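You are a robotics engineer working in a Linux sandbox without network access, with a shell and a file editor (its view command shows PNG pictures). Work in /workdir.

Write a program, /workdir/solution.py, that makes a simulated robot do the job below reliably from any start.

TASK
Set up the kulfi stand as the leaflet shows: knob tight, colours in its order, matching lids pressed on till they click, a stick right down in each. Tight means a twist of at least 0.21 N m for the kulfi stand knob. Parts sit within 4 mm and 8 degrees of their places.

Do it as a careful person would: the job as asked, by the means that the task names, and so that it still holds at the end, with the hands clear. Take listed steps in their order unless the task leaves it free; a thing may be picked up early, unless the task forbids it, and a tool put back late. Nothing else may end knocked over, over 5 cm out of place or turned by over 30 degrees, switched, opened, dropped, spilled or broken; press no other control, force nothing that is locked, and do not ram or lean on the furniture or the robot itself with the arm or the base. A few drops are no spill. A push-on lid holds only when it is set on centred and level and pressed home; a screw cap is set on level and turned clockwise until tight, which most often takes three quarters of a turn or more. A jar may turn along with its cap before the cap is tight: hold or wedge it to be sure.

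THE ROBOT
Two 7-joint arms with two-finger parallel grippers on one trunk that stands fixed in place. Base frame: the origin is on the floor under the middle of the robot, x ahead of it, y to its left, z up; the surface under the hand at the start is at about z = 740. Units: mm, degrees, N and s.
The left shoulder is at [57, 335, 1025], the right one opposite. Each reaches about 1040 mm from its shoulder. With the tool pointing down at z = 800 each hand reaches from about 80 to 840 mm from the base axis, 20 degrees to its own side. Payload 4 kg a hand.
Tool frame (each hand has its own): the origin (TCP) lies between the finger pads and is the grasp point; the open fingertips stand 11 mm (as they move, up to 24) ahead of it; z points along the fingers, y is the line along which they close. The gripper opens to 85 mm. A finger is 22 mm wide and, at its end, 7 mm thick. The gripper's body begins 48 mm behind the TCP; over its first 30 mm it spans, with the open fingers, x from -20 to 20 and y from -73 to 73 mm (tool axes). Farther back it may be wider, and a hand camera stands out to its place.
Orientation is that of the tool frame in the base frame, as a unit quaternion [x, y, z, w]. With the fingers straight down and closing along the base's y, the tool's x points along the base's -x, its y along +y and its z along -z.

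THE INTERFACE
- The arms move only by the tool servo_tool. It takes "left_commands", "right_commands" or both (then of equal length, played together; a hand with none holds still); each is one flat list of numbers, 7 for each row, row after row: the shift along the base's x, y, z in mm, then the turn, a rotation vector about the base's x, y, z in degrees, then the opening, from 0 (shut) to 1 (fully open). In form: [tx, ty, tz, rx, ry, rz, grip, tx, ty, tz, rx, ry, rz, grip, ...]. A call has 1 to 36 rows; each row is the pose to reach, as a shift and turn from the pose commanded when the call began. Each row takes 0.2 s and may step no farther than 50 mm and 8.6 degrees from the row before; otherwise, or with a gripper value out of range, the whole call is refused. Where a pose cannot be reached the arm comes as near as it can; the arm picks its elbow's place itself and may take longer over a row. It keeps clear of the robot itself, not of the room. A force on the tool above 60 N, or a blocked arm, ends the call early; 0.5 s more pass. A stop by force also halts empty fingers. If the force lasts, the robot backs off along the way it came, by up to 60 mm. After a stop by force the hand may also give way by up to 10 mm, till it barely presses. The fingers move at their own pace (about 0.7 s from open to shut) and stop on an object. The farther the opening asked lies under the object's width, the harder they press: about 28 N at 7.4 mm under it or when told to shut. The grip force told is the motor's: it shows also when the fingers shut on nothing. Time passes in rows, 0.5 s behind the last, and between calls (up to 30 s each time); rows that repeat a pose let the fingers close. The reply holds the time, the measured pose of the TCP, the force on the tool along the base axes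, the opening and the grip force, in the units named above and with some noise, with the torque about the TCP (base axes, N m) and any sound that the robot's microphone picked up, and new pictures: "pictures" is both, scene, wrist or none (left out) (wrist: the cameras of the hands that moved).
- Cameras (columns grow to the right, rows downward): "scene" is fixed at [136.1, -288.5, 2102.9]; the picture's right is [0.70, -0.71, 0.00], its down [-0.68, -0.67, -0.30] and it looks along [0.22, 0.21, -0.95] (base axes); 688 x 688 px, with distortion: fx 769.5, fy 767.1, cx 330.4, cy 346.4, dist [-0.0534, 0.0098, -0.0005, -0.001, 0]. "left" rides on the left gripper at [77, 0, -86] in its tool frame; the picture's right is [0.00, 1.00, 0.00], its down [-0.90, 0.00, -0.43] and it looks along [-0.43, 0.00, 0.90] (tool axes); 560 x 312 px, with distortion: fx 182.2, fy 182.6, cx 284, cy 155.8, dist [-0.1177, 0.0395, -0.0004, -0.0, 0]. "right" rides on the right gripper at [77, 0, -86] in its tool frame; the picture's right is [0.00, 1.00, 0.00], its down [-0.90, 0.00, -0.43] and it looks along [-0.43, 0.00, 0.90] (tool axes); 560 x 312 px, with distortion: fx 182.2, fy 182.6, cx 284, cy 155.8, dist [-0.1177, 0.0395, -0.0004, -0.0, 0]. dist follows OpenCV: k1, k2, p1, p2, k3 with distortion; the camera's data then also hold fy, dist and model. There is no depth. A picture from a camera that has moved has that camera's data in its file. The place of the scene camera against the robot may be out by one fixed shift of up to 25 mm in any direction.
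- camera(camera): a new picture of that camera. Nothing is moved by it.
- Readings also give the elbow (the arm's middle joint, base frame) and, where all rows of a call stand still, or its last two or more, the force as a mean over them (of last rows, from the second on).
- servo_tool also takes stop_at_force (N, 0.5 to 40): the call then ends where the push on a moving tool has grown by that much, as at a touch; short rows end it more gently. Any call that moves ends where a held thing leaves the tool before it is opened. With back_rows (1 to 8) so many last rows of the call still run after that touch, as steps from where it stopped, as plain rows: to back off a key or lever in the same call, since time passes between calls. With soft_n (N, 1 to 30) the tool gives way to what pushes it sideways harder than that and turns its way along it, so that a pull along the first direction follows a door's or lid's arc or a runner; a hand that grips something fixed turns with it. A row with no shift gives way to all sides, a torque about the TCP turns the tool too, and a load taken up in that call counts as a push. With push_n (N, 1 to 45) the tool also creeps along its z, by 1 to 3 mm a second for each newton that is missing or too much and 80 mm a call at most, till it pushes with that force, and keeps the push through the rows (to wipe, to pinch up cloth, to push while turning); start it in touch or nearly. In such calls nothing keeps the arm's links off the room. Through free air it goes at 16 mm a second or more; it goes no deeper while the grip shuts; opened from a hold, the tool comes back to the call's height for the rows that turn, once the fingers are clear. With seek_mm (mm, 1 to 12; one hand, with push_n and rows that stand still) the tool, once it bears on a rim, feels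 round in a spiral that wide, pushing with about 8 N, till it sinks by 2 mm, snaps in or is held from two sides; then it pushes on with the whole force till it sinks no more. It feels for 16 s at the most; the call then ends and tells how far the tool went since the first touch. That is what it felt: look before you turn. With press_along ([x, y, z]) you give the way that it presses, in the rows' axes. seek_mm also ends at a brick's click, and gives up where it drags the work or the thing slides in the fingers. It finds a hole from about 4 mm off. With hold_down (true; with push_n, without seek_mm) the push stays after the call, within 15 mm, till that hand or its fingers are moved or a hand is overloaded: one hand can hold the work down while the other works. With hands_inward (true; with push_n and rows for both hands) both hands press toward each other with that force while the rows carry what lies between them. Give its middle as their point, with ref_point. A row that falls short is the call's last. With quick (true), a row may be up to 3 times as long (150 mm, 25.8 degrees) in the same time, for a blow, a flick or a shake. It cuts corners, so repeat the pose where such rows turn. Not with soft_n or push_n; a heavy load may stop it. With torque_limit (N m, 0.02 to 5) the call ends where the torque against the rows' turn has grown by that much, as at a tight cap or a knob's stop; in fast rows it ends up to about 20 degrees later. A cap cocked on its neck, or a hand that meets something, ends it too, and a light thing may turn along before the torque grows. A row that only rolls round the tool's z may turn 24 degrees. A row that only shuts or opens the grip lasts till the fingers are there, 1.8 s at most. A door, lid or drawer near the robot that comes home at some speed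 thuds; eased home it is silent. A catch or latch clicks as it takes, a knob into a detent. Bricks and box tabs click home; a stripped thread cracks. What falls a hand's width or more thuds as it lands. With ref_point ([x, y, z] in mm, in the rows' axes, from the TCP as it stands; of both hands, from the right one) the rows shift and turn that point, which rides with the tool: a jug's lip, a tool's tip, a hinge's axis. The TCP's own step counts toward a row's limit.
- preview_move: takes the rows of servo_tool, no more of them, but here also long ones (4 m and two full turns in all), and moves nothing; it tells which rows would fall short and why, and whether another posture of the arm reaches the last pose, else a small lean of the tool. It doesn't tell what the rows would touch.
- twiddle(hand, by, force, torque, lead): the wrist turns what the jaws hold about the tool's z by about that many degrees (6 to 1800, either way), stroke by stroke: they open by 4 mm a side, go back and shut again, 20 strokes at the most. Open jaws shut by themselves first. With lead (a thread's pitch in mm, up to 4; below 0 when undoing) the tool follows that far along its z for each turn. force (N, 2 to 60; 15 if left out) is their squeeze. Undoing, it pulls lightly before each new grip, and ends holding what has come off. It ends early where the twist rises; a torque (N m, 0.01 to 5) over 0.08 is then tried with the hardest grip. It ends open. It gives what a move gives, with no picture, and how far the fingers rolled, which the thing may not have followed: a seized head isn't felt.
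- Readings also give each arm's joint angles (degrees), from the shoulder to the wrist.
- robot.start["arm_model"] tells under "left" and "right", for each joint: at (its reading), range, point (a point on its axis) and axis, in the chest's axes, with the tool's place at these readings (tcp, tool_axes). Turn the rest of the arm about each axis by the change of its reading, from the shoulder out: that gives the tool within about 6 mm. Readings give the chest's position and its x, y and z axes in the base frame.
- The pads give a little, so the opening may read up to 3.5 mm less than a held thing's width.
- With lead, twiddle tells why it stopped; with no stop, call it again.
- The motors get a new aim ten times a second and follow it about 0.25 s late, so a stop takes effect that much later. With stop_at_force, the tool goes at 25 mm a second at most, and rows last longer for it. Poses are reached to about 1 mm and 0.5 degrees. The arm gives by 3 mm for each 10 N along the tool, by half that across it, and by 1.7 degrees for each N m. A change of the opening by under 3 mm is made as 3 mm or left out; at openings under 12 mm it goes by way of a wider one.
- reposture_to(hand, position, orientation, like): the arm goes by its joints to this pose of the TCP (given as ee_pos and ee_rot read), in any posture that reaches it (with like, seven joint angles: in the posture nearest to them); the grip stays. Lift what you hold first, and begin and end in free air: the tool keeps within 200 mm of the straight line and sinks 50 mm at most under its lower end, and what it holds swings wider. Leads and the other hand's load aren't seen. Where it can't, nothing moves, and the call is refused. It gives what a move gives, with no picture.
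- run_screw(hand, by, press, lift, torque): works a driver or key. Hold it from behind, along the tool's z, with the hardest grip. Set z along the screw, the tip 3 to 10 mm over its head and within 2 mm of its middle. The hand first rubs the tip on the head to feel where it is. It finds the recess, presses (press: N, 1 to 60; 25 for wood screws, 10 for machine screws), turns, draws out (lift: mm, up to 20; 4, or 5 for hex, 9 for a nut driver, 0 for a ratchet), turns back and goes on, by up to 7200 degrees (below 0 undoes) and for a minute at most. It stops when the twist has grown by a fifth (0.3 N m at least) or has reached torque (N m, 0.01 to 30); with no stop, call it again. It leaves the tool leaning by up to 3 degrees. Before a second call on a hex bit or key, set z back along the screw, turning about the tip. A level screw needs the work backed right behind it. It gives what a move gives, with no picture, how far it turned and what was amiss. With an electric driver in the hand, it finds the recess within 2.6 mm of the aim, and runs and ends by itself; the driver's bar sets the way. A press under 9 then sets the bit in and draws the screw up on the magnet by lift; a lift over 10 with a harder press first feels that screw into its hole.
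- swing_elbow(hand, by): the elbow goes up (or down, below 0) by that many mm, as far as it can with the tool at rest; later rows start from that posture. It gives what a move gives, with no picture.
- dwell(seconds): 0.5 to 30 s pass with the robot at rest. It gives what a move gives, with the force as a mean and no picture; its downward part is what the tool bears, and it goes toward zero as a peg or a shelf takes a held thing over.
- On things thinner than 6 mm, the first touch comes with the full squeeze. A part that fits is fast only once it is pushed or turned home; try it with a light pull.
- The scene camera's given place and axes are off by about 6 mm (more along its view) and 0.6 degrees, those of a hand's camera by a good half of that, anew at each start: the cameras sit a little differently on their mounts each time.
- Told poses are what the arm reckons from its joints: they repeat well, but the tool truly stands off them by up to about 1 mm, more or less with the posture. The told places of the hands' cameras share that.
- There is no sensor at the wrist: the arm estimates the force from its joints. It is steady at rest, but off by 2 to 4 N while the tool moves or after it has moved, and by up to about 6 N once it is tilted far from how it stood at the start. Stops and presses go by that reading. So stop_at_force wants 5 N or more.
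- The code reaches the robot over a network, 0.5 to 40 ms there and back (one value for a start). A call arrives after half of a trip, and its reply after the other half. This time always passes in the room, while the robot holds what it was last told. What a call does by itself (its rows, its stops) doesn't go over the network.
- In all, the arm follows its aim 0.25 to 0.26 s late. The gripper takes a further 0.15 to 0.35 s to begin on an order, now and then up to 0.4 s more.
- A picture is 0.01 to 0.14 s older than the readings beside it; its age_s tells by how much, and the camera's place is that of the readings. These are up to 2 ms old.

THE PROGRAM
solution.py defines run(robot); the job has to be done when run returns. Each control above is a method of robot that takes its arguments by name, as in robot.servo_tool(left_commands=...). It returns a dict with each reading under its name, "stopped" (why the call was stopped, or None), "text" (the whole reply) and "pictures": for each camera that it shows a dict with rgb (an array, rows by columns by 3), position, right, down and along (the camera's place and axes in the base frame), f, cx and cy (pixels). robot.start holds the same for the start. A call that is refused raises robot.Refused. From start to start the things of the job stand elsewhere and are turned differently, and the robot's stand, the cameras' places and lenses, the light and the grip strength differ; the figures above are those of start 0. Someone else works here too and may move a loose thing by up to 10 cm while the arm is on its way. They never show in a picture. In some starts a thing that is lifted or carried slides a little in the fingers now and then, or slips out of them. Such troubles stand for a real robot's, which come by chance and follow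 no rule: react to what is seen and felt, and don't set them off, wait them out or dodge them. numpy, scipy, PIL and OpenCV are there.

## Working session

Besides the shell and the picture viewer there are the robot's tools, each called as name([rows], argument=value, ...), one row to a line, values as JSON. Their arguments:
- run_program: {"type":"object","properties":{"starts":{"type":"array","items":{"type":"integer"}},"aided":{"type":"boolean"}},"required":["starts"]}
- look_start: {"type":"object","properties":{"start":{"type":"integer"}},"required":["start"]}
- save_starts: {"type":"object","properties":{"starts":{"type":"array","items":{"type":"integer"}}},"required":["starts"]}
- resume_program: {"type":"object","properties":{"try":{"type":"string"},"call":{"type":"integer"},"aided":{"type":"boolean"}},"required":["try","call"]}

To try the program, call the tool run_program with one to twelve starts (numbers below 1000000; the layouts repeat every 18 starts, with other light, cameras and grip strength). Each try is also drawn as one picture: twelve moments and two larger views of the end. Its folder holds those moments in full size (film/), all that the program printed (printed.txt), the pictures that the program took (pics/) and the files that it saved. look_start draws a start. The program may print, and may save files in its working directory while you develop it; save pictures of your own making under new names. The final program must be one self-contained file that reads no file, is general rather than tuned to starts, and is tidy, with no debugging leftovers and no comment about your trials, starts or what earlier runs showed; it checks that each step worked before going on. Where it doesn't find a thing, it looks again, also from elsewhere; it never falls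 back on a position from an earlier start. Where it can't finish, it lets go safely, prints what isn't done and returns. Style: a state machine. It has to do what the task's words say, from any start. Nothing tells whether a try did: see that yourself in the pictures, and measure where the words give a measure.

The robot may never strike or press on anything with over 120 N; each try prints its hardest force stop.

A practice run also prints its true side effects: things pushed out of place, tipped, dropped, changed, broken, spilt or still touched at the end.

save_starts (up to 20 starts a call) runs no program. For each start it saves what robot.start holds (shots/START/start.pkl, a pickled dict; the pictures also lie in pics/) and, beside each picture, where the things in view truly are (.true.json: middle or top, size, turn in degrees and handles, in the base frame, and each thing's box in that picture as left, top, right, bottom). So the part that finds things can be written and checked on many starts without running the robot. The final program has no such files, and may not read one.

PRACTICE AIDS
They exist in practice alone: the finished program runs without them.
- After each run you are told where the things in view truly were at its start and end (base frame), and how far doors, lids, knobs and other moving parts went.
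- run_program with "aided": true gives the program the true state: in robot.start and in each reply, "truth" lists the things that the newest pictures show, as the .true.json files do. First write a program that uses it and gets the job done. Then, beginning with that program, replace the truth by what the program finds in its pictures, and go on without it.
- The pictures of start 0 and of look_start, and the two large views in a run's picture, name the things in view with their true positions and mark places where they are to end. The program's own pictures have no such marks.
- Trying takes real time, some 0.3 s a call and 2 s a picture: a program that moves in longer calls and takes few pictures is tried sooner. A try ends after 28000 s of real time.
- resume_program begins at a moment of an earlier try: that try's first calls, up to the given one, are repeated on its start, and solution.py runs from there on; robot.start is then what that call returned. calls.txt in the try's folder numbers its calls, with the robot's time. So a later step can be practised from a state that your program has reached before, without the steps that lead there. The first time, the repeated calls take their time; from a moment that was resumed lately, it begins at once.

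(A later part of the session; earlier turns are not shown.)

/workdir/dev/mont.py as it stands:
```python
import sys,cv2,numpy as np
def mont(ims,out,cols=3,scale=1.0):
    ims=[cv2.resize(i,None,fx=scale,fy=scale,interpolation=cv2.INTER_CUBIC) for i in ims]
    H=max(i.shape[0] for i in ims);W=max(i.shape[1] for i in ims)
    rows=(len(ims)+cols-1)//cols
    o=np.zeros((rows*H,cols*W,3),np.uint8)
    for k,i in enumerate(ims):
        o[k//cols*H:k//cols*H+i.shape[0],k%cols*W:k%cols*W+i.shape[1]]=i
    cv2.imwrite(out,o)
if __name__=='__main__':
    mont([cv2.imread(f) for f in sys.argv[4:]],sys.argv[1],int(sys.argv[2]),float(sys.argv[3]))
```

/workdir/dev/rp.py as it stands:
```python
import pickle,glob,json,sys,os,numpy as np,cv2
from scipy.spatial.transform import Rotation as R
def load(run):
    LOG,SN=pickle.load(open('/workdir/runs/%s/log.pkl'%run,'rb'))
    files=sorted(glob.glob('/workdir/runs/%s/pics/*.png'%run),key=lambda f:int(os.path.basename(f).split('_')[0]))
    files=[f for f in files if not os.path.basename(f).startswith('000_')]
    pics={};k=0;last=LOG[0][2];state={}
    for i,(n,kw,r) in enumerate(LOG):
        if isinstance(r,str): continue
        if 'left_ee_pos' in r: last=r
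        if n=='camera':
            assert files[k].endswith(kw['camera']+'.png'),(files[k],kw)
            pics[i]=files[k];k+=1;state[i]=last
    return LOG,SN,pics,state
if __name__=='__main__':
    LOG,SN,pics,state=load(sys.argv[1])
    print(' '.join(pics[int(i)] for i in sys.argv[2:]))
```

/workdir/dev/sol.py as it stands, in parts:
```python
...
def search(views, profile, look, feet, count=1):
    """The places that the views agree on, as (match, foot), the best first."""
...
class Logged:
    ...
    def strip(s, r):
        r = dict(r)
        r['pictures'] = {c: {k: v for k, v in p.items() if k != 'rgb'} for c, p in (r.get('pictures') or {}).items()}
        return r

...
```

View /workdir/runs/021_start25/film.png

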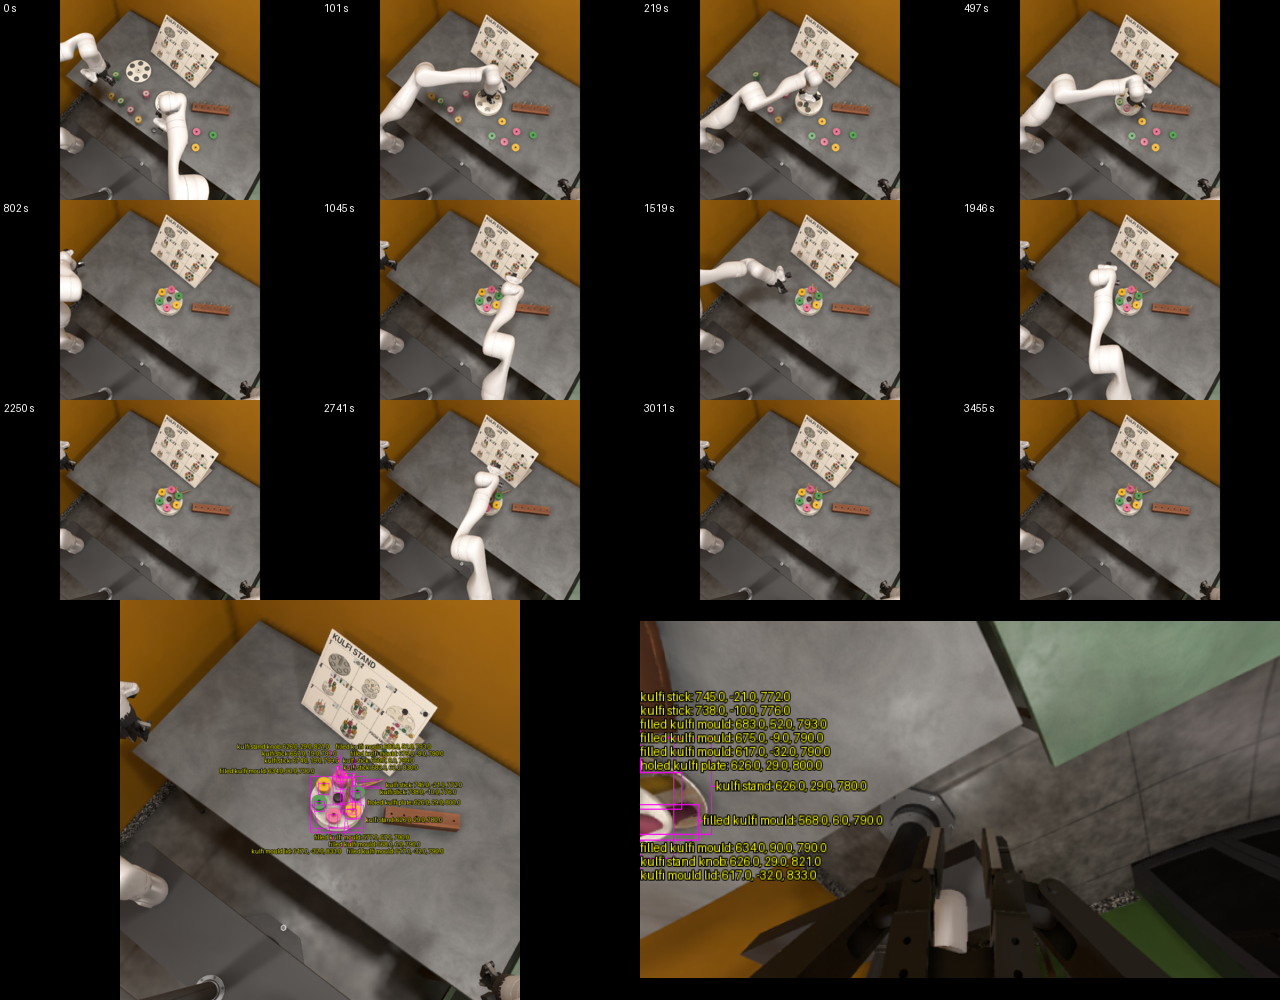

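```bash
cd /workdir/dev; python - <<'E'
from rp import *
from mont import mont
ims=[]
for run,idx in (('021_start24',[502,552,577,653]),('021_start25',[474,540]),('021_start18',None),('021_start20',None),('021_start22',None)):
    LOG,SN,pics,state=load(run)
    if idx is None:
        idx=[int(l.split('#')[1].split()[0]) for l in open('/workdir/runs/%s/notes.txt'%run) if ' tip ' in l][:2]
    for i in idx:
        im=cv2.imread(pics[i])[60:290,224:344]
        im=(255*(im/255.)**0.7).astype(np.uint8)
        ims.append(im)
mont(ims,'/workdir/v/a.png',6,2.6)
E
grep -h " tip " /workdir/runs/021_start{18,20,21,22,26,27,28}/notes.txt | cut -c1-150
```

```text
 571.0 #366 tip [-6.12 -0.36 -0.51] world [ 605.79 -155.62  901.6 ] TRUE [608.0, -155.0, 967.0] tilt 1 d [-2.2 -0.6 -0.4]
 601.9 #391 tip [-0.45 -0.55 -0.04] world [ 599.78 -171.58  901.7 ] TRUE [601.0, -171.0, 966.0] tilt 0 d [-1.2 -0.6  0.7]
 633.5 #416 tip [-1.01 -0.56 -0.  ] world [ 591.06 -189.71  902.3 ] TRUE [592.0, -189.0, 967.0] tilt 0 d [-0.9 -0.7  0.3]
 664.8 #441 tip [-1.7  -0.59 -0.  ] world [ 581.36 -208.14  902.6 ] TRUE [583.0, -207.0, 968.0] tilt 0 d [-1.6 -1.1 -0.4]
 696.0 #466 tip [-1.97 -0.59  0.01] world [ 571.55 -223.79  902.2 ] TRUE [573.0, -224.0, 967.0] tilt 0 d [-1.5  0.2  0.2]
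 726.8 #491 tip [-1.35 -0.77  0.01] world [ 562.59 -240.58  901.5 ] TRUE [564.0, -242.0, 967.0] tilt 0 d [-1.4  1.4 -0.5]
 618.8 #397 tip [-1.7   0.07 -0.47] world [ 621.31 -128.19  902.13] TRUE [622.0, -128.0, 967.0] tilt 1 d [-0.7 -0.2  0.1]
 649.8 #422 tip [-1.53  0.15 -0.42] world [ 626.41 -146.9   902.21] TRUE [627.0, -147.0, 967.0] tilt 0 d [-0.6  0.1  0.2]
 681.8 #447 tip [-1.33  0.03 -0.23] world [ 633.44 -147.49  901.6 ] TRUE [634.0, -147.0, 967.0] tilt 0 d [-0.6 -0.5 -0.4]
 712.4 #472 tip [-2.55  0.14 -0.44] world [ 636.72 -145.12  902.59] TRUE [639.0, -145.0, 968.0] tilt 1 d [-2.3 -0.1 -0.4]
 744.0 #497 tip [-1.36  0.23 -0.24] world [ 645.16 -185.72  902.2 ] TRUE [646.0, -185.0, 967.0] tilt 0 d [-0.8 -0.7  0.2]
 775.0 #522 tip [-0.96  0.22 -0.25] world [ 631.85 -182.29  901.79] TRUE [633.0, -182.0, 967.0] tilt 0 d [-1.1 -0.3 -0.2]
 585.6 #370 tip [-2.65 -0.63  0.01] world [ 562.73 -192.23  901.8 ] TRUE [564.0, -193.0, 967.0] tilt 0 d [-1.3  0.8 -0.2]
 616.2 #395 tip [-2.01 -0.62  0.01] world [ 564.37 -213.11  901.3 ] TRUE [568.0, -214.0, 966.0] tilt 2 d [-3.6  0.9  0.3]
 648.4 #420 tip [-1.91 -0.41 -0.  ] world [ 566.18 -212.44  902.  ] TRUE [567.0, -214.0, 967.0] tilt 0 d [-0.8  1.6  0. ]
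 679.7 #445 tip [-2.66 -0.55  0.01] world [ 566.96 -232.91  901.5 ] TRUE [569.0, -234.0, 967.0] tilt 1 d [-2.   1.1 -0.5]
 711.1 #470 tip [-1.54 -0.58 -0.  ] world [ 569.98 -252.82  902.1 ] TRUE [571.0, -253.0, 967.0] tilt 0 d [-1.   0.2  0.1]
 742.2 #495 tip [-1.72 -0.62  0.  ] world [ 571.7  -272.03  902.4 ] TRUE [573.0, -273.0, 967.0] tilt 0 d [-1.3  1.   0.4]
 560.3 #368 tip [-2.1  -0.36 -0.75] world [651.53 -51.9  902.18] TRUE [653.0, -52.0, 967.0] tilt 0 d [-1.5  0.1  0.2]
 592.4 #393 tip [-1.91 -0.02 -0.51] world [642.06 -69.01 902.6 ] TRUE [644.0, -67.0, 968.0] tilt 1 d [-1.9 -2.  -0.4]
 624.2 #418 tip [-2.23 -0.13 -0.4 ] world [631.32 -84.92 902.21] TRUE [632.0, -85.0, 967.0] tilt 0 d [-0.7  0.1  0.2]
 655.1 #443 tip [-2.12 -0.03 -0.19] world [ 621.07 -101.57  902.5 ] TRUE [622.0, -101.0, 968.0] tilt 0 d [-0.9 -0.6 -0.5]
 687.0 #468 tip [-0.57 -0.09 -0.05] world [ 612.3  -117.85  902.3 ] TRUE [613.0, -118.0, 967.0] tilt 1 d [-0.7  0.1  0.3]
 717.7 #493 tip [-0.44 -0.16  0.  ] world [ 601.26 -132.91  901.8 ] TRUE [602.0, -134.0, 967.0] tilt 1 d [-0.7  1.1 -0.2]
 638.2 #399 tip [-2.39 -0.66 -0.87] world [ 671.08 -140.08  902.6 ] TRUE [673.0, -140.0, 968.0] tilt 0 d [-1.9 -0.1 -0.4]
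 672.0 #424 tip [-2.26 -0.64 -0.6 ] world [ 669.02 -140.47  902.  ] TRUE [670.0, -141.0, 967.0] tilt 1 d [-1.   0.5 -0. ]
 704.7 #449 tip [-2.17 -0.42 -0.58] world [ 665.06 -159.42  901.9 ] TRUE [667.0, -160.0, 967.0] tilt 0 d [-1.9  0.6 -0.1]
 736.9 #474 tip [-1.72 -0.43 -0.3 ] world [ 662.15 -179.18  901.79] TRUE [664.0, -180.0, 967.0] tilt 0 d [-1.9  0.8 -0.2]
 769.5 #499 tip [-1.95 -0.5  -0.16] world [ 659.55 -198.35  901.6 ] TRUE [661.0, -199.0, 966.0] tilt 0 d [-1.4  0.7  0.6]
 800.9 #524 tip [-2.06 -0.45 -0.17] world [ 656.92 -217.58  901.7 ] TRUE [659.0, -219.0, 967.0] tilt 0 d [-2.1  1.4 -0.3]
 604.9 #376 tip [-1.35 -0.05 -0.11] world [ 572.72 -159.45  901.9 ] TRUE [574.0, -159.0, 967.0] tilt 0 d [-1.3 -0.5 -0.1]
 636.0 #401 tip [-2.14 -0.1  -0.19] world [ 576.74 -159.05  902.11] TRUE [579.0, -159.0, 967.0] tilt 1 d [-2.3 -0.   0.1]
 666.3 #426 tip [-1.38 -0.05  0.01] world [ 580.98 -157.67  901.5 ] TRUE [582.0, -157.0, 967.0] tilt 0 d [-1.  -0.7 -0.5]
 697.6 #451 tip [-2.35 -0.34  0.  ] world [ 564.3  -177.52  901.6 ] TRUE [568.0, -177.0, 966.0] tilt 2 d [-3.7 -0.5  0.6]
 728.2 #476 tip [-1.98 -0.34  0.01] world [ 568.19 -196.82  901.7 ] TRUE [571.0, -197.0, 967.0] tilt 2 d [-2.8  0.2 -0.3]
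 759.6 #501 tip [-0.87 -0.38 -0.01] world [ 575.49 -216.55  901.5 ] TRUE [575.0, -217.0, 966.0] tilt 1 d [0.5 0.4 0.5]
 583.7 #378 tip [-4.36  0.01 -0.77] world [ 599.55 -175.71  902.1 ] TRUE [601.0, -175.0, 967.0] tilt 0 d [-1.4 -0.7  0.1]
 615.2 #403 tip [-1.25 -0.07 -0.11] world [ 604.41 -173.93  902.3 ] TRUE [608.0, -174.0, 967.0] tilt 1 d [-3.6  0.1  0.3]
 645.6 #428 tip [-1.86 -0.03 -0.17] world [ 607.81 -193.57  902.3 ] TRUE [610.0, -193.0, 967.0] tilt 0 d [-2.2 -0.6  0.3]
 677.8 #453 tip [-2.31 -0.03 -0.  ] world [ 610.91 -213.18  902.5 ] TRUE [614.0, -213.0, 967.0] tilt 2 d [-3.1 -0.2  0.5]
 708.3 #478 tip [-2.57  0.07 -0.22] world [ 613.24 -234.06  902.1 ] TRUE [617.0, -233.0, 967.0] tilt 2 d [-3.8 -1.1  0.1]
 740.5 #503 tip [-1.2  -0.06 -0.1 ] world [ 597.61 -253.21  902.  ] TRUE [599.0, -253.0, 967.0] tilt 0 d [-1.4 -0.2 -0. ]
```

View /workdir/v/a.png

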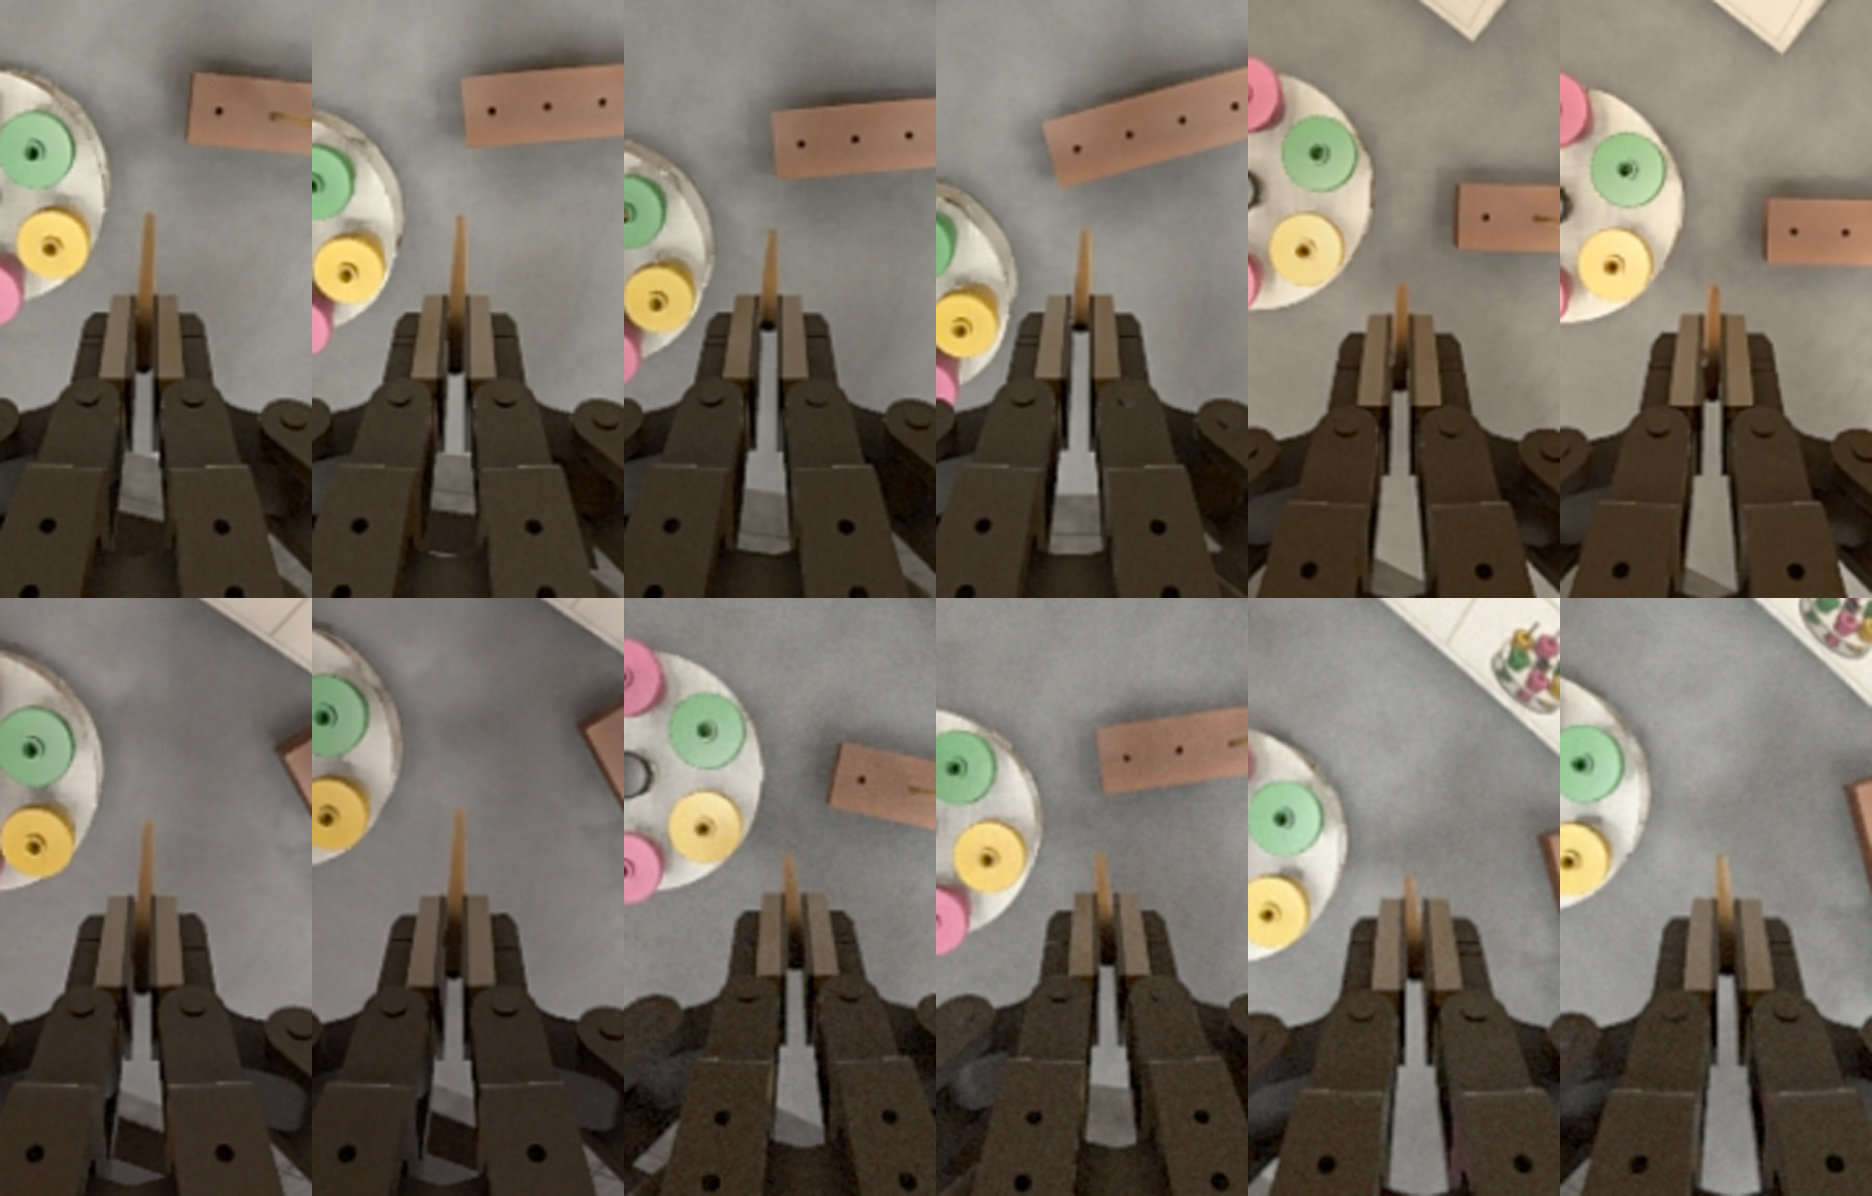

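```bash
cd /workdir; python - <<'E'
import re,glob,numpy as np
for f in sorted(glob.glob('runs/02[01]_*/notes.txt')):
    for l in open(f):
        m=re.search(r' hold (\w+) ([\d.]+) sups \[(.*?)\] g (\S+) shift \[(.*?)\] tilt \[(.*?)\]',l)
        if m:
            sup=eval(m[3]); sh=np.array(m[5].split(),float); ti=np.array(m[6].split(),float)
            if max(sup)<0.75 or np.abs(sh).max()>1.6 or np.abs(ti).max()>2: print(f[5:16],l.strip()[:170])
E
grep -h "set down" runs/02[01]_*/notes.txt | awk '{print $5,$7}' | sort -k1,1 -k2,2n | awk '{a[$1]=a[$1]" "$2} END{for(k in a) print k,a[k]}'; grep -h "push stick" runs/02[01]_*/notes.txt | awk '{printf "%s ",$5}'; echo; grep -h "press \|press home" runs/02[01]_*/notes.txt | awk '{print $3,$4,$5}' | cut -c1-16 | awk '{print $1,$2,($2=="home"?$3:"")}' | sort | uniq -c
```

```text
020_start19 71.4 #38 hold plate 0.00 sups [0.92, 0.51, 0.92, 0.57] g 0.15 shift [-0.76 -0.13 -2.13] tilt [ 0.29 -0.16  0.  ] w 25.70
020_start19 553.9 #228 hold mould 0.00 sups [0.75, 0.75, 0.75, 0.78] g 0.21 shift [ 0.36 -0.17 -1.07] tilt [ 0.01 -2.33 -0.  ] w 41.70
020_start19 877.4 #360 hold lid 1.50 sups [0.72, 0.7, 0.72, 0.72] g -0.17 shift [-0.52  0.09  0.16] tilt [-0.05  0.19  0.  ] w 49.10
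021_start18 71.6 #38 hold plate 0.00 sups [0.92, 0.89, 0.35, 0.54] g 0.19 shift [ 0.73 -0.19 -2.1 ] tilt [-0.17 -0.2  -0.  ] w 28.80
021_start18 319.5 #185 hold mould 1.50 sups [0.54, 0.49, 0.53, 0.43] g 0.13 shift [ 0.2   0.   -0.44] tilt [0.14 0.54 0.  ] w 40.30
021_start18 471.1 #287 hold lid 1.50 sups [0.7, 0.68, 0.71, 0.72] g -0.08 shift [-0.26 -0.16  0.1 ] tilt [ 0.02 -0.13  0.  ] w 49.10
021_start18 494.8 #307 hold lid 1.50 sups [0.62, 0.61, 0.61, 0.61] g -0.02 shift [-0.09 -0.07  0.11] tilt [-0.04 -0.65 -0.  ] w 48.40
021_start20 73.2 #38 hold plate 0.00 sups [0.89, 0.9, 0.86, 0.89] g 0.12 shift [-0.26  0.06 -1.65] tilt [ 0.13 -0.13 -0.  ] w 25.60
021_start20 306.1 #165 hold mould 0.00 sups [0.7, 0.71, 0.72, 0.7] g -0.17 shift [-0.48  0.28  0.21] tilt [ 0.12  0.47 -0.  ] w 41.60
021_start20 460.8 #278 hold lid 1.50 sups [0.69, 0.51, 0.7, 0.68] g -0.25 shift [-0.82  0.05  0.35] tilt [0.09 0.26 0.  ] w 49.30
021_start20 594.1 #378 hold lid 1.50 sups [0.63, 0.48, 0.61, 0.68] g -0.04 shift [-0.11  0.04  0.04] tilt [-0.01  0.75 -0.  ] w 47.70
021_start21 298.8 #167 hold mould 1.50 sups [0.56, 0.56, 0.53, 0.54] g -0.05 shift [-0.49 -0.18 -0.01] tilt [0.06 1.23 0.  ] w 41.10
021_start21 325.9 #183 hold mould 0.00 sups [0.7, 0.52, 0.7, 0.49] g -0.02 shift [-0.94 -0.84 -0.75] tilt [-0.07  1.1   0.  ] w 40.30
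021_start21 464.9 #286 hold lid 1.50 sups [0.7, 0.7, 0.7, 0.71] g -0.02 shift [-0.21  0.    0.  ] tilt [0.12 0.32 0.  ] w 48.40
021_start21 491.7 #308 hold lid 1.50 sups [0.66, 0.63, 0.64, 0.66] g 0.04 shift [ 0.16 -0.24 -0.23] tilt [-0.01 -0.01  0.  ] w 48.10
021_start22 297.6 #164 hold mould 0.00 sups [0.72, 0.7, 0.71, 0.71] g -0.24 shift [-1.27 -0.03  0.4 ] tilt [ 0.22  0.6  -0.  ] w 41.50
021_start22 300.6 #167 hold mould 1.50 sups [0.69, 0.63, 0.71, 0.68] g 0.07 shift [-0.37  0.04  0.54] tilt [-0.03  0.62 -0.  ] w 41.50
021_start22 321.3 #182 hold mould 0.00 sups [0.65, 0.49, 0.63, 0.55] g 0.22 shift [ 0.11  0.24 -1.26] tilt [ 0.18  0.12 -0.  ] w 41.30
021_start22 324.3 #185 hold mould 1.50 sups [0.49, 0.51, 0.46, 0.44] g -0.15 shift [-0.34 -0.01  0.48] tilt [ 0.1  -0.28  0.  ] w 41.30
021_start22 396.7 #241 hold lid 1.50 sups [0.7, 0.68, 0.67, 0.69] g 0.21 shift [ 0.36  0.03 -0.92] tilt [-0.02  0.74 -0.  ] w 49.20
021_start22 481.5 #304 hold lid 1.50 sups [0.66, 0.68, 0.69, 0.68] g -0.05 shift [-0.26  0.03  0.01] tilt [0.01 0.58 0.  ] w 48.50
021_start22 513.5 #331 hold lid 1.50 sups [0.66, 0.62, 0.67, 0.65] g -0.19 shift [-0.71  0.07  0.38] tilt [ 0.03 -0.57  0.  ] w 48.70
021_start23 131.1 #73 hold plate 0.00 sups [0.91, 0.92, 0.64, 0.61] g 0.19 shift [ 0.65  0.51 -1.9 ] tilt [-0.51 -0.34  0.  ] w 25.60
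021_start23 680.8 #412 hold mould 0.00 sups [0.68, 0.54, 0.66, 0.69] g -0.21 shift [-0.81 -0.64  0.29] tilt [0.22 0.45 0.  ] w 40.30
021_start23 683.9 #415 hold mould 1.50 sups [0.64, 0.6, 0.61, 0.65] g 0.09 shift [-0.01 -0.1   0.29] tilt [-0.41  0.97  0.  ] w 40.30
021_start24 462.8 #255 hold mould 1.50 sups [0.71, 0.73, 0.74, 0.74] g -0.14 shift [-0.68 -0.22  0.41] tilt [-0.26  0.25  0.  ] w 41.10
021_start24 599.5 #358 hold lid 1.50 sups [0.67, 0.68, 0.66, 0.67] g -0.04 shift [-0.2  -0.04 -0.07] tilt [ 0.05  0.48 -0.  ] w 49.30
021_start24 622.7 #378 hold lid 1.50 sups [0.62, 0.6, 0.64, 0.61] g -0.06 shift [-0.14 -0.1   0.1 ] tilt [-0.05 -0.23  0.  ] w 48.40
021_start24 647.5 #397 hold lid 0.00 sups [0.89, 0.88, 0.88, 0.9] g 0.01 shift [-0.02 -0.82  0.03] tilt [ 0.1  -2.57 -0.  ] w 48.80
021_start24 788.3 #486 hold lid 1.50 sups [0.7, 0.68, 0.72, 0.72] g -0.02 shift [-0.04 -0.23  0.2 ] tilt [ 0.12 -0.7   0.  ] w 48.40
021_start25 251.8 #128 hold mould 0.00 sups [0.53, 0.55, 0.16, 0.52] g 0.04 shift [1.05 0.48 0.67] tilt [-1.04  1.6   0.  ] w 41.30
021_start25 254.7 #131 hold mould 1.50 sups [0.44, 0.45, 0.41, 0.86] g -0.71 shift [0.37 0.02 8.28] tilt [-0.09 -1.69  0.  ] w 41.30
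021_start25 405.5 #234 hold mould 0.00 sups [0.73, 0.73, 0.73, 0.72] g 0.01 shift [-0.39  0.21  0.19] tilt [0.15 1.28 0.  ] w 41.30
021_start25 520.6 #311 hold lid 1.50 sups [0.72, 0.72, 0.67, 0.65] g 0.07 shift [-0.19  0.13 -0.47] tilt [-0.05  0.45  0.  ] w 47.50
021_start25 604.3 #372 hold lid 1.50 sups [0.62, 0.61, 0.67, 0.57] g 0.03 shift [ 0.25 -0.19 -0.25] tilt [0.19 1.4  0.  ] w 48.30
021_start25 633.5 #394 hold lid 1.50 sups [0.74, 0.73, 0.73, 0.74] g -0.11 shift [-0.29 -0.02  0.29] tilt [-0.12  0.27 -0.  ] w 48.90
021_start26 344.6 #198 hold mould 1.50 sups [0.67, 0.67, 0.64, 0.66] g -0.23 shift [-0.26 -0.03  0.64] tilt [-0.03 -0.04  0.  ] w 41.60
021_start26 548.1 #337 hold lid 1.50 sups [0.73, 0.74, 0.71, 0.73] g 0.13 shift [ 0.37 -0.1  -0.44] tilt [ 0.05  0.28 -0.  ] w 47.50
021_start26 614.7 #382 hold lid 1.50 sups [0.7, 0.68, 0.69, 0.72] g 0.06 shift [ 0.08 -0.05 -0.07] tilt [ 0.04 -0.47 -0.  ] w 47.50
021_start27 329.0 #188 hold mould 1.50 sups [0.47, 0.51, 0.49, 0.41] g -0.01 shift [-0.12 -0.03  0.17] tilt [ 0.1  -0.36  0.  ] w 41.60
021_start27 506.2 #310 hold lid 1.50 sups [0.67, 0.65, 0.68, 0.71] g 0.00 shift [-0.05 -0.12  0.08] tilt [ 0.03 -0.33 -0.  ] w 48.60
021_start27 539.4 #337 hold lid 1.50 sups [0.66, 0.65, 0.68, 0.69] g -0.07 shift [-0.2  -0.09  0.16] tilt [-0.04 -0.05 -0.  ] w 47.70
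021_start28 302.5 #168 hold mould 1.50 sups [0.62, 0.61, 0.61, 0.61] g -0.07 shift [-0.34 -0.02  0.39] tilt [ 0.17  0.46 -0.  ] w 41.60
021_start28 435.7 #265 hold lid 1.50 sups [0.64, 0.62, 0.63, 0.64] g -0.03 shift [ 0.01 -0.02  0.07] tilt [ 0.02 -0.02 -0.  ] w 48.30
021_start28 467.3 #292 hold lid 1.50 sups [0.59, 0.6, 0.62, 0.59] g -0.13 shift [-0.4   0.08  0.16] tilt [-0.08  0.5  -0.  ] w 48.00
021_start28 490.4 #309 hold lid 0.00 sups [0.92, 0.92, 0.92, 0.92] g 0.17 shift [-0.23 -0.12 -0.49] tilt [-0.   -2.08 -0.  ] w 49.30
lid  1.32 1.35 1.40 1.46 1.48 1.53 1.57 1.72 1.73 1.74 1.79 1.88 1.88 1.91 1.93 1.97 1.99 2.01 2.02 2.04 2.06 2.07 2.08 2.16 2.17 2.21 2.26 2.27 2.29 2.31 2.32 2.34 2.37 2.39 2.45 2.45 2.51 2.60 2.61 2.72 2.72 2.77 2.79 2.85 2.86 2.89 2.95 3.00 3.23 3.30 3.74 4.09 4.84 5.43 5.67 5.83 6.38 6.47 6.70 6.74
plate  0.77 0.80 0.85 0.99 0.99 1.03 1.35 1.53 1.91 2.20 2.23
mould  -0.76 -0.72 -0.59 -0.56 -0.55 -0.52 -0.44 -0.40 -0.39 -0.35 -0.31 -0.29 -0.27 -0.27 -0.22 -0.19 -0.16 -0.12 -0.09 -0.08 -0.06 -0.05 -0.02 -0.01 -0.01 0.02 0.02 0.04 0.06 0.11 0.13 0.18 0.20 0.21 0.24 0.29 0.29 0.32 0.33 0.35 0.40 0.41 0.49 0.52 0.60 0.67 0.69 0.73 0.77 0.81 0.82 0.83 0.84 0.84 0.88 0.89 0.98 1.08 1.16 1.27 1.28 1.35 2.46 46.84 46.97
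knob  0.00 0.10 0.20 0.30 0.40 0.40 0.40 0.70 1.30 5.20 5.90
stick  -1.35 -0.40 -0.31 -0.31 -0.29 -0.24 -0.23 -0.20 -0.19 -0.17 -0.17 -0.16 -0.15 -0.14 -0.12 -0.11 -0.11 -0.10 -0.10 -0.09 -0.09 -0.08 -0.08 -0.04 -0.02 -0.00 -0.00 0.00 0.01 0.03 0.04 0.05 0.08 0.08 0.09 0.09 0.10 0.10 0.10 0.10 0.15 0.15 0.17 0.18 0.19 0.21 0.22 0.22 0.24 0.25 0.29 0.34 0.35 0.38 19.77 21.18 22.16 68.58 69.76 69.88 70.27 70.33 77.48 78.17 78.26 78.43 78.48 82.19 86.98
-1.19 -1.29 -1.29 -1.29 -1.29 -1.09 -0.89 -1.09 -0.99 -0.99 -1.09 -0.89 -1.29 -0.99 -1.39 -1.09 -1.19 -1.09 -0.39 -1.09 -0.59 -0.69 -0.69 -0.69 -0.99 -0.99 -0.99 -1.19 -1.09 -0.99 -1.99 -2.19 -1.99 -7.59 -7.89 -0.69 -2.19 -1.89 -1.59 -1.69 -1.39 -1.59 -1.69 -1.59 -1.49 -1.49 -1.39 -1.59 -1.39 -1.29 -0.99 -1.09 -0.99 -1.19 -1.29 
      9 press False 
     51 press True 
      9 press home True
```

```bash
cd /workdir; for s in 18 20 21 22 26 27 28; do echo "== $s"; grep -h "SPOIL\|seek\|PRINT\|STOP\|plate turn\|nudges\|FOUND\|press False\|press home\|out of reach" runs/021_start$s/notes.txt | cut -c1-130; echo strokes $(grep -c stroke runs/021_start$s/notes.txt); done
```

```text
== 18
  81.1 #46 plate turn 0.35
 227.9 #116 nudges [0.35, 0.25, 0.48] open -0.04
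 415.0 #245 seek [ 0.61 -0.33  2.07] , 96.6, -6.0, 71.0, 12.6]
 416.3 #246 after seek 1.27
 748.3 #506 PRINT the kulfi stand is set up
strokes 9
== 20
  82.9 #46 plate turn -0.08
 242.2 #117 nudges [0.62, 0.7, 0.5] open 0.12
 467.0 #282 press False [550.9  19.4 847.8] 48.60
 475.7 #290 press home True 2.77
 562.9 #352   STOP stopped in row 3 (right hand): it sank and bears again, or is held from two sides; the commanded pose is now th
 562.9 #352 seek [-0.13  0.44  1.64] 160.0, -260.0]
 564.2 #353 after seek 1.54
 566.4 #354 press False [602.2  48.2 851.5] 47.70
 575.4 #362 press home True 2.87
 797.8 #537 PRINT the kulfi stand is set up
strokes 9
== 21
  81.7 #46 plate turn -0.31
 230.9 #116 nudges [0.53, 0.58, 0.65] open 0.18
 540.4 #334 seek [2.03 0.41 3.18] 89.1, 7.0, 55.3, -27.7]
 541.6 #335 after seek 2.38
 763.7 #510 PRINT the kulfi stand is set up
strokes 9
== 22
  84.2 #46 plate turn -0.27
 234.2 #116 nudges [0.55, 0.6, 0.42] open -0.06
 486.3 #307 press False [621.4  24.8 850.7] 47.50
 494.7 #315 press home True 2.87
 579.2 #382   ! {'right hand out of reach, approached as far as the arm can': 'row 2 (row 2: joint 4 at its end (1 is at the shoul
 740.2 #508 PRINT the kulfi stand is set up
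strokes 9
== 26
  77.8 #41 SPOIL [-1.93 -1.58  0.  ]
  84.3 #46 plate turn -0.22
 106.1 #62 SPOIL [-0.61 -2.42  0.  ]
 113.3 #66   STOP stopped in row 3 (right hand): it sank and bears again, or is held from two sides; the commanded pose is now the
 113.3 #66 seek [0.53 2.13 0.2 ] 210.0, -190.0]
 114.6 #67 after seek 0.20
 243.0 #119 nudges [0.29, 0.29, 0.38] open 0.08
 252.8 #128 nudges [0.28, 0.2, 0.15] open -0.04
 262.2 #137 nudges [0.04, 0.04, 0.04] open -0.01
 272.6 #146 nudges [0.47, 0.42, 0.3] open -0.17
 316.0 #179 SPOIL [ 5.98 -0.5   0.  ]
 464.4 #276 seek [-2.15 -1.35  0.03]  95.2, 7.5, 71.2, -2.0]
 465.8 #277 after seek 0.13
 494.7 #297 SPOIL [-1.96 -1.55  0.  ]
 548.1 #337 SPOIL [ 0.76 -1.85  0.  ]
 655.4 #411   ! {'right hand out of reach, approached as far as the arm can': 'row 1 (row 1: joint 4 at its end (1 is at the shoul
 658.9 #413   ! {'right hand out of reach, approached as far as the arm can': 'row 3 (row 3: joint 4 at its end (1 is at the shoul
 677.0 #429 SPOIL [0.5  2.96 0.  ]
 742.4 #479 SPOIL [-1.8   0.87  0.  ]
 823.7 #539 PRINT the kulfi stand is set up
strokes 12
== 27
  75.6 #41 SPOIL [-1.12  2.24  0.  ]
  81.8 #46 plate turn -0.05
  98.2 #61 SPOIL [-2.35  0.84  0.  ]
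 229.1 #116 nudges [0.18, 0.31, 0.35] open -0.03
 272.3 #149 SPOIL [-3.44 -4.92  0.  ]
 284.4 #153   STOP stopped in row 3 (left hand): it sank and bears again, or is held from two sides; the commanded pose is now the
 284.4 #153 seek [ 2.81  5.53 -0.23] [230.0, -190.0]
 285.6 #154 after seek -0.33
 425.2 #248 seek [-0.21 -4.82  0.87] , 26.4, 96.9, -6.4, 70.8, 13.0]
 426.5 #249 after seek -0.53
 449.3 #267 SPOIL [-0.31  2.48  0.  ]
 506.2 #310 SPOIL [-1.98  0.31  0.  ]
 511.2 #313 press False [598.2 -58.  850.4] 47.70
 520.1 #321 press home True 2.27
 560.5 #341 seek [ 1.66 -4.84  1.33] , 81.6, 9.1, 58.5, 27.0]
 561.8 #342 after seek 0.93
 640.3 #406 SPOIL [ 2.27 -1.96  0.  ]
 702.0 #456 SPOIL [1.67 1.09 0.  ]
 781.6 #516 PRINT the kulfi stand is set up
strokes 9
== 28
  81.8 #46 plate turn 0.47
 237.9 #117 nudges [0.35, 0.42, 0.41] open -0.08
 440.8 #268 press False [614.9 -83.5 848.9] 47.70
 449.5 #276 press home True 2.57
 530.2 #337 press False [615.8 -15.2 850.7] 47.70
 540.0 #345 press home True 2.87
 763.0 #518 PRINT the kulfi stand is set up
strokes 9
```

```bash
cd /workdir; grep -h "stroke\|nudges" runs/021_start26/notes.txt | cut -c1-150; echo;  grep -h "stroke\|nudges" runs/021_start27/notes.txt | cut -c1-150; echo; grep -h "stroke\|nudges" runs/021_start18/notes.txt | cut -c1-150; cd dev; python - <<'E'
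import pickle,numpy as np
np.set_printoptions(precision=2,suppress=True,linewidth=200)
LOG,SN=pickle.load(open('/workdir/runs/021_start26/log.pkl','rb'))
from scipy.spatial.transform import Rotation as R
for i in range(110,150):
    n,kw,r=LOG[i]
    if n!='servo_tool': continue
    h='left' if 'left_commands' in kw else 'right'
    c=np.array(kw[h+'_commands']).reshape(-1,7)
    y=R.from_quat(r[h+'_ee_rot']).as_euler('ZYX',degrees=True)[0]
    print(i,len(c),c[-1],'yaw %.1f'%y,r[h+'_ee_pos'],'w',r[h+'_gripper_width'],'F',r[h+'_ft_force'],'M',r[h+'_moment'],(r['stopped'] or '')[:40])
E
```

```text
 130.9 #74 stroke -133.97 [620.  -20.5 848.2] F [-3.6 -1.7 11.3] M 0.02 -0.09 w 30.40 False
 144.4 #79 stroke -133.92 [619.8 -20.4 846.6] F [-2.3 -4.1  8.9] M -0.07 0.12 w 29.90 False
 158.5 #84 stroke -133.61 [620.  -20.5 846.2] F [-2.7 -2.8 10.3] M -0.08 -0.02 w 29.90 False
 172.2 #89 stroke -134.16 [620.2 -20.7 845.2] F [-0.4 -2.3  9.8] M -0.08 0.14 w 29.90 False
 186.4 #94 stroke -134.07 [620.  -20.1 844.3] F [-2.9 -1.5 11.2] M 0.01 -0.08 w 29.90 False
 199.9 #99 stroke -134.05 [620.4 -20.2 842.9] F [-0.1  0.3  9.6] M 0.05 -0.13 w 29.90 False
 213.5 #104 stroke -134.32 [620.4 -20.5 842.2] F [-0.6 -3.1 10.6] M -0.04 0.05 w 29.90 False
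 227.2 #109 stroke -133.67 [620.2 -20.8 841.8] F [-2.4 -1.7 11.4] M 0.03 -0.04 w 29.90 False
 237.2 #114 stroke 103.53 [620.9 -20.  841.7] F [2.  0.8 1.1] M -0.12 -0.10 w 30.80 True
 243.0 #119 nudges [0.29, 0.29, 0.38] open 0.08
 247.1 #123 stroke 126.14 [620.7 -20.7 840.8] F [-2.8 -2.3 -0.9] M -0.13 -0.09 w 32.30 True
 252.8 #128 nudges [0.28, 0.2, 0.15] open -0.04
 256.5 #132 stroke 126.63 [620.9 -20.2 839.8] F [-1.8 -0.6 -1.1] M -0.18 -0.13 w 32.30 True
 262.2 #137 nudges [0.04, 0.04, 0.04] open -0.01
 266.5 #141 stroke 103.06 [621.3 -19.1 837.7] F [-0.9  0.4  1. ] M -0.21 -0.30 w 29.90 True
 272.6 #146 nudges [0.47, 0.42, 0.3] open -0.17

 118.5 #71 stroke -133.64 [540.5 -33.5 847.9] F [-4.5  1.4 12.3] M -0.05 0.04 w 32.30 False
 131.5 #76 stroke -134.10 [540.5 -33.7 847.1] F [-5.2  2.4 10.1] M -0.04 -0.14 w 32.30 False
 145.4 #81 stroke -134.04 [541.5 -34.2 845.5] F [-5.8  1.7  7.2] M -0.03 -0.07 w 32.30 False
 159.9 #86 stroke -134.18 [541.7 -33.8 844. ] F [0.1 0.4 8.2] M -0.03 -0.04 w 30.10 False
 173.2 #91 stroke -133.69 [541.2 -34.  844.7] F [-4.2  1.4 13.6] M -0.05 0.05 w 30.10 False
 186.7 #96 stroke -134.51 [541.4 -33.8 842.6] F [-3.1 -0.2 10. ] M -0.01 0.01 w 30.10 False
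 200.3 #101 stroke -133.85 [541.1 -33.9 842.6] F [-5.2  2.6 12.5] M -0.08 -0.02 w 30.10 False
 213.6 #106 stroke -133.89 [541.1 -34.1 841.4] F [-4.   2.3 11.9] M -0.04 0.01 w 30.10 False
 223.5 #111 stroke 86.34 [541.3 -33.5 841.1] F [0.4 0.5 0.9] M -0.11 -0.35 w 30.10 True
 229.1 #116 nudges [0.18, 0.31, 0.35] open -0.03

 116.0 #71 stroke -133.67 [541.9 -43.  848.3] F [ 1.4  2.5 11.6] M -0.11 0.00 w 30.40 False
 132.0 #76 stroke -134.14 [540.9 -43.2 846.3] F [-0.3  3.7  9.1] M -0.16 -0.02 w 30.10 False
 145.1 #81 stroke -134.14 [540.6 -43.1 845.8] F [-0.5  4.6 12.4] M -0.05 0.00 w 30.10 False
 158.6 #86 stroke -133.78 [540.4 -43.2 844.6] F [-0.3  3.1 10.7] M -0.04 -0.05 w 30.10 False
 171.8 #91 stroke -133.89 [540.5 -43.2 843.8] F [-1.5  2.6 12.5] M -0.02 -0.01 w 30.10 False
 185.2 #96 stroke -134.05 [540.3 -43.3 843.2] F [ 0.4  3.4 12.5] M -0.01 0.02 w 30.10 False
 199.0 #101 stroke -134.11 [540.5 -43.4 842. ] F [-0.1  3.6 11.1] M -0.05 -0.08 w 30.10 False
 212.4 #106 stroke -134.03 [540.4 -43.5 841.7] F [-0.4  3.9 12.9] M 0.00 0.00 w 30.10 False
 222.3 #111 stroke 104.33 [541.1 -43.  841.3] F [2.  2.1 1.8] M -0.06 0.02 w 30.10 True
 227.9 #116 nudges [0.35, 0.25, 0.48] open -0.04
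110 1 [0.   0.   0.   0.   0.   0.   0.49] yaw -104.4 [620.2, -20.9, 841.7] w 41.6 F [0.1, 0.6, 1.2] M [-0.28, 0.03, -0.13] 
111 13 [  0.     0.     7.5    0.     0.   263.76   0.49] yaw 159.5 [620.1, -20.4, 842.7] w 41.6 F [-1.2, -0.3, 0.3] M [-0.01, -0.18, -0.21] 
112 1 [0. 0. 0. 0. 0. 0. 0.] yaw 159.5 [619.9, -20.1, 842.5] w 31.2 F [-1.0, -0.3, 0.3] M [-0.04, -0.16, -0.15] 
113 1 [ 0.   0.  -7.5  0.   0.   0.   0. ] yaw 159.5 [619.9, -20.1, 842.4] w 31.2 F [-3.9, -2.3, 11.6] M [-0.1, -0.04, -0.12] 
114 22 [   0.      0.     -0.92    0.      0.   -264.      0.  ] yaw 132.9 [620.9, -20.0, 841.7] w 30.8 F [2.0, 0.8, 1.1] M [0.02, 0.0, -0.1] stopped in row 4 (right hand): the torqu
115 1 [ 0.   0.  -7.5  0.   0.   0.   0. ] yaw 133.0 [620.7, -20.1, 841.7] w 30.4 F [-1.4, -2.3, 10.2] M [0.02, 0.18, -0.03] 
116 3 [ 0.  0.  0.  0.  0. -4.  0.] yaw 129.4 [621.0, -18.6, 841.5] w 30.8 F [1.1, 0.9, 8.6] M [-0.08, 0.04, 0.29] 
117 3 [ 0.  0.  0.  0.  0. -4.  0.] yaw 125.4 [621.1, -18.2, 841.1] w 30.8 F [1.6, -0.7, 7.5] M [0.1, 0.14, 0.29] 
118 3 [ 0.  0.  0.  0.  0. -4.  0.] yaw 121.5 [620.9, -18.6, 840.9] w 31.2 F [-0.1, 0.4, 7.9] M [-0.17, -0.11, 0.38] 
119 1 [0.   0.   0.   0.   0.   0.   0.49] yaw 121.6 [620.9, -18.5, 840.9] w 41.1 F [0.6, 1.3, 1.3] M [-0.24, -0.02, 0.08] 
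120 3 [ 0.    0.    7.5   0.    0.   37.75  0.49] yaw 158.4 [620.2, -19.8, 842.2] w 41.1 F [1.1, -1.6, 0.7] M [0.09, 0.24, -0.1] 
121 1 [0. 0. 0. 0. 0. 0. 0.] yaw 158.4 [620.5, -18.9, 842.5] w 31.9 F [0.5, 3.0, 0.8] M [-0.24, -0.03, -0.16] 
122 1 [ 0.   0.  -7.5  0.   0.   0.   0. ] yaw 158.4 [620.4, -19.3, 842.5] w 31.9 F [-3.4, -1.2, 12.8] M [-0.16, 0.1, -0.13] 
123 22 [   0.      0.     -0.92    0.      0.   -264.      0.  ] yaw 155.5 [620.7, -20.7, 840.8] w 32.3 F [-2.8, -2.3, -0.9] M [0.17, -0.42, -0.09] stopped in row 2 (right hand): the torqu
124 1 [ 0.   0.  -7.5  0.   0.   0.   0. ] yaw 155.7 [620.7, -20.3, 840.8] w 32.3 F [-3.7, -4.6, 8.1] M [0.17, -0.28, 0.08] 
125 3 [ 0.  0.  0.  0.  0. -4.  0.] yaw 152.2 [620.8, -19.8, 840.4] w 32.3 F [-2.7, -3.0, 7.3] M [-0.15, -0.18, 0.28] 
126 3 [ 0.  0.  0.  0.  0. -4.  0.] yaw 147.8 [621.0, -19.9, 839.9] w 32.3 F [-1.6, -4.4, 9.0] M [0.09, 0.03, 0.2] 
127 3 [ 0.  0.  0.  0.  0. -4.  0.] yaw 144.0 [621.3, -20.2, 839.4] w 32.3 F [-1.0, -3.9, 8.5] M [0.06, 0.13, 0.15] 
128 1 [0.   0.   0.   0.   0.   0.   0.49] yaw 144.0 [621.2, -20.2, 839.4] w 41.1 F [0.7, -0.5, 1.1] M [0.11, 0.05, -0.04] 
129 2 [ 0.    0.    7.5   0.    0.   15.38  0.49] yaw 159.1 [620.8, -19.6, 842.2] w 41.1 F [-2.2, -0.9, 0.0] M [0.1, -0.45, -0.22] 
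130 1 [0. 0. 0. 0. 0. 0. 0.] yaw 159.0 [620.9, -19.4, 842.0] w 32.3 F [-1.6, 0.9, 0.1] M [0.0, -0.45, -0.13] 
131 1 [ 0.   0.  -7.5  0.   0.   0.   0. ] yaw 159.1 [620.9, -19.3, 842.0] w 32.3 F [-5.0, -3.2, 12.1] M [-0.06, -0.24, -0.18] 
132 22 [   0.      0.     -0.92    0.      0.   -264.      0.  ] yaw 156.0 [620.9, -20.2, 839.8] w 32.3 F [-1.8, -0.6, -1.1] M [0.06, 0.0, -0.13] stopped in row 2 (right hand): the torqu
133 1 [ 0.   0.  -7.5  0.   0.   0.   0. ] yaw 155.9 [621.4, -19.8, 839.6] w 32.3 F [-3.3, -1.1, 6.2] M [-0.13, 0.02, -0.17] 
134 3 [ 0.  0.  0.  0.  0. -4.  0.] yaw 152.1 [621.8, -20.2, 839.4] w 31.9 F [-1.8, -3.0, 7.4] M [0.07, 0.15, 0.04] 
135 3 [ 0.  0.  0.  0.  0. -4.  0.] yaw 148.1 [622.2, -20.9, 839.2] w 31.7 F [-2.0, -3.4, 7.1] M [-0.05, 0.17, 0.04] 
136 3 [ 0.  0.  0.  0.  0. -4.  0.] yaw 143.9 [622.6, -21.4, 839.0] w 31.2 F [-2.8, -5.4, 6.8] M [-0.02, -0.14, 0.04] 
137 1 [0.   0.   0.   0.   0.   0.   0.49] yaw 143.8 [622.7, -21.4, 839.2] w 41.1 F [-1.0, -1.8, 0.5] M [0.13, -0.25, -0.01] 
138 2 [ 0.    0.    7.5   0.    0.   15.57  0.49] yaw 159.7 [621.4, -19.9, 840.8] w 41.1 F [1.1, 0.4, 0.5] M [-0.24, 0.22, -0.1] 
139 1 [0. 0. 0. 0. 0. 0. 0.] yaw 159.7 [621.5, -19.8, 840.9] w 32.3 F [1.0, -0.2, 1.5] M [-0.18, 0.23, -0.18] 
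140 1 [ 0.   0.  -7.5  0.   0.   0.   0. ] yaw 159.7 [621.5, -19.8, 840.8] w 32.3 F [-1.6, -1.7, 11.1] M [-0.31, 0.32, -0.21] 
141 22 [   0.      0.     -0.92    0.      0.   -264.      0.  ] yaw 132.4 [621.3, -19.1, 837.7] w 29.9 F [-0.9, 0.4, 1.0] M [-0.02, -0.16, -0.3] stopped in row 3 (right hand): the torqu
142 1 [ 0.   0.  -7.5  0.   0.   0.   0. ] yaw 132.6 [621.2, -19.0, 837.7] w 29.9 F [-3.1, -2.6, 11.6] M [0.0, 0.19, 0.09] 
143 3 [ 0.  0.  0.  0.  0. -4.  0.] yaw 129.6 [622.2, -18.7, 837.7] w 30.4 F [-0.1, 0.3, 10.2] M [-0.12, -0.07, 0.47] 
144 3 [ 0.  0.  0.  0.  0. -4.  0.] yaw 125.7 [622.2, -18.4, 837.5] w 30.4 F [0.2, -0.9, 11.1] M [0.04, -0.21, 0.42] 
145 3 [ 0.  0.  0.  0.  0. -4.  0.] yaw 121.6 [622.6, -18.6, 837.4] w 30.4 F [-2.0, -0.9, 11.5] M [0.05, -0.31, 0.3] 
146 1 [0.   0.   0.   0.   0.   0.   0.49] yaw 121.6 [622.4, -18.6, 837.3] w 41.6 F [-1.3, -0.8, 0.6] M [0.07, -0.32, -0.17] 
147 2 [0.   0.   7.5  0.   0.   0.   0.49] yaw 120.7 [621.8, -19.2, 838.8] w 41.6 F [0.2, 2.0, 0.1] M [-0.3, -0.06, -0.21] 
148 4 [ 0.    0.   55.   -0.14  0.23 -0.    0.49] yaw 120.7 [621.9, -18.7, 893.3] w 41.6 F [-0.1, 0.5, 0.5] M [-0.16, -0.03, -0.12] 
```

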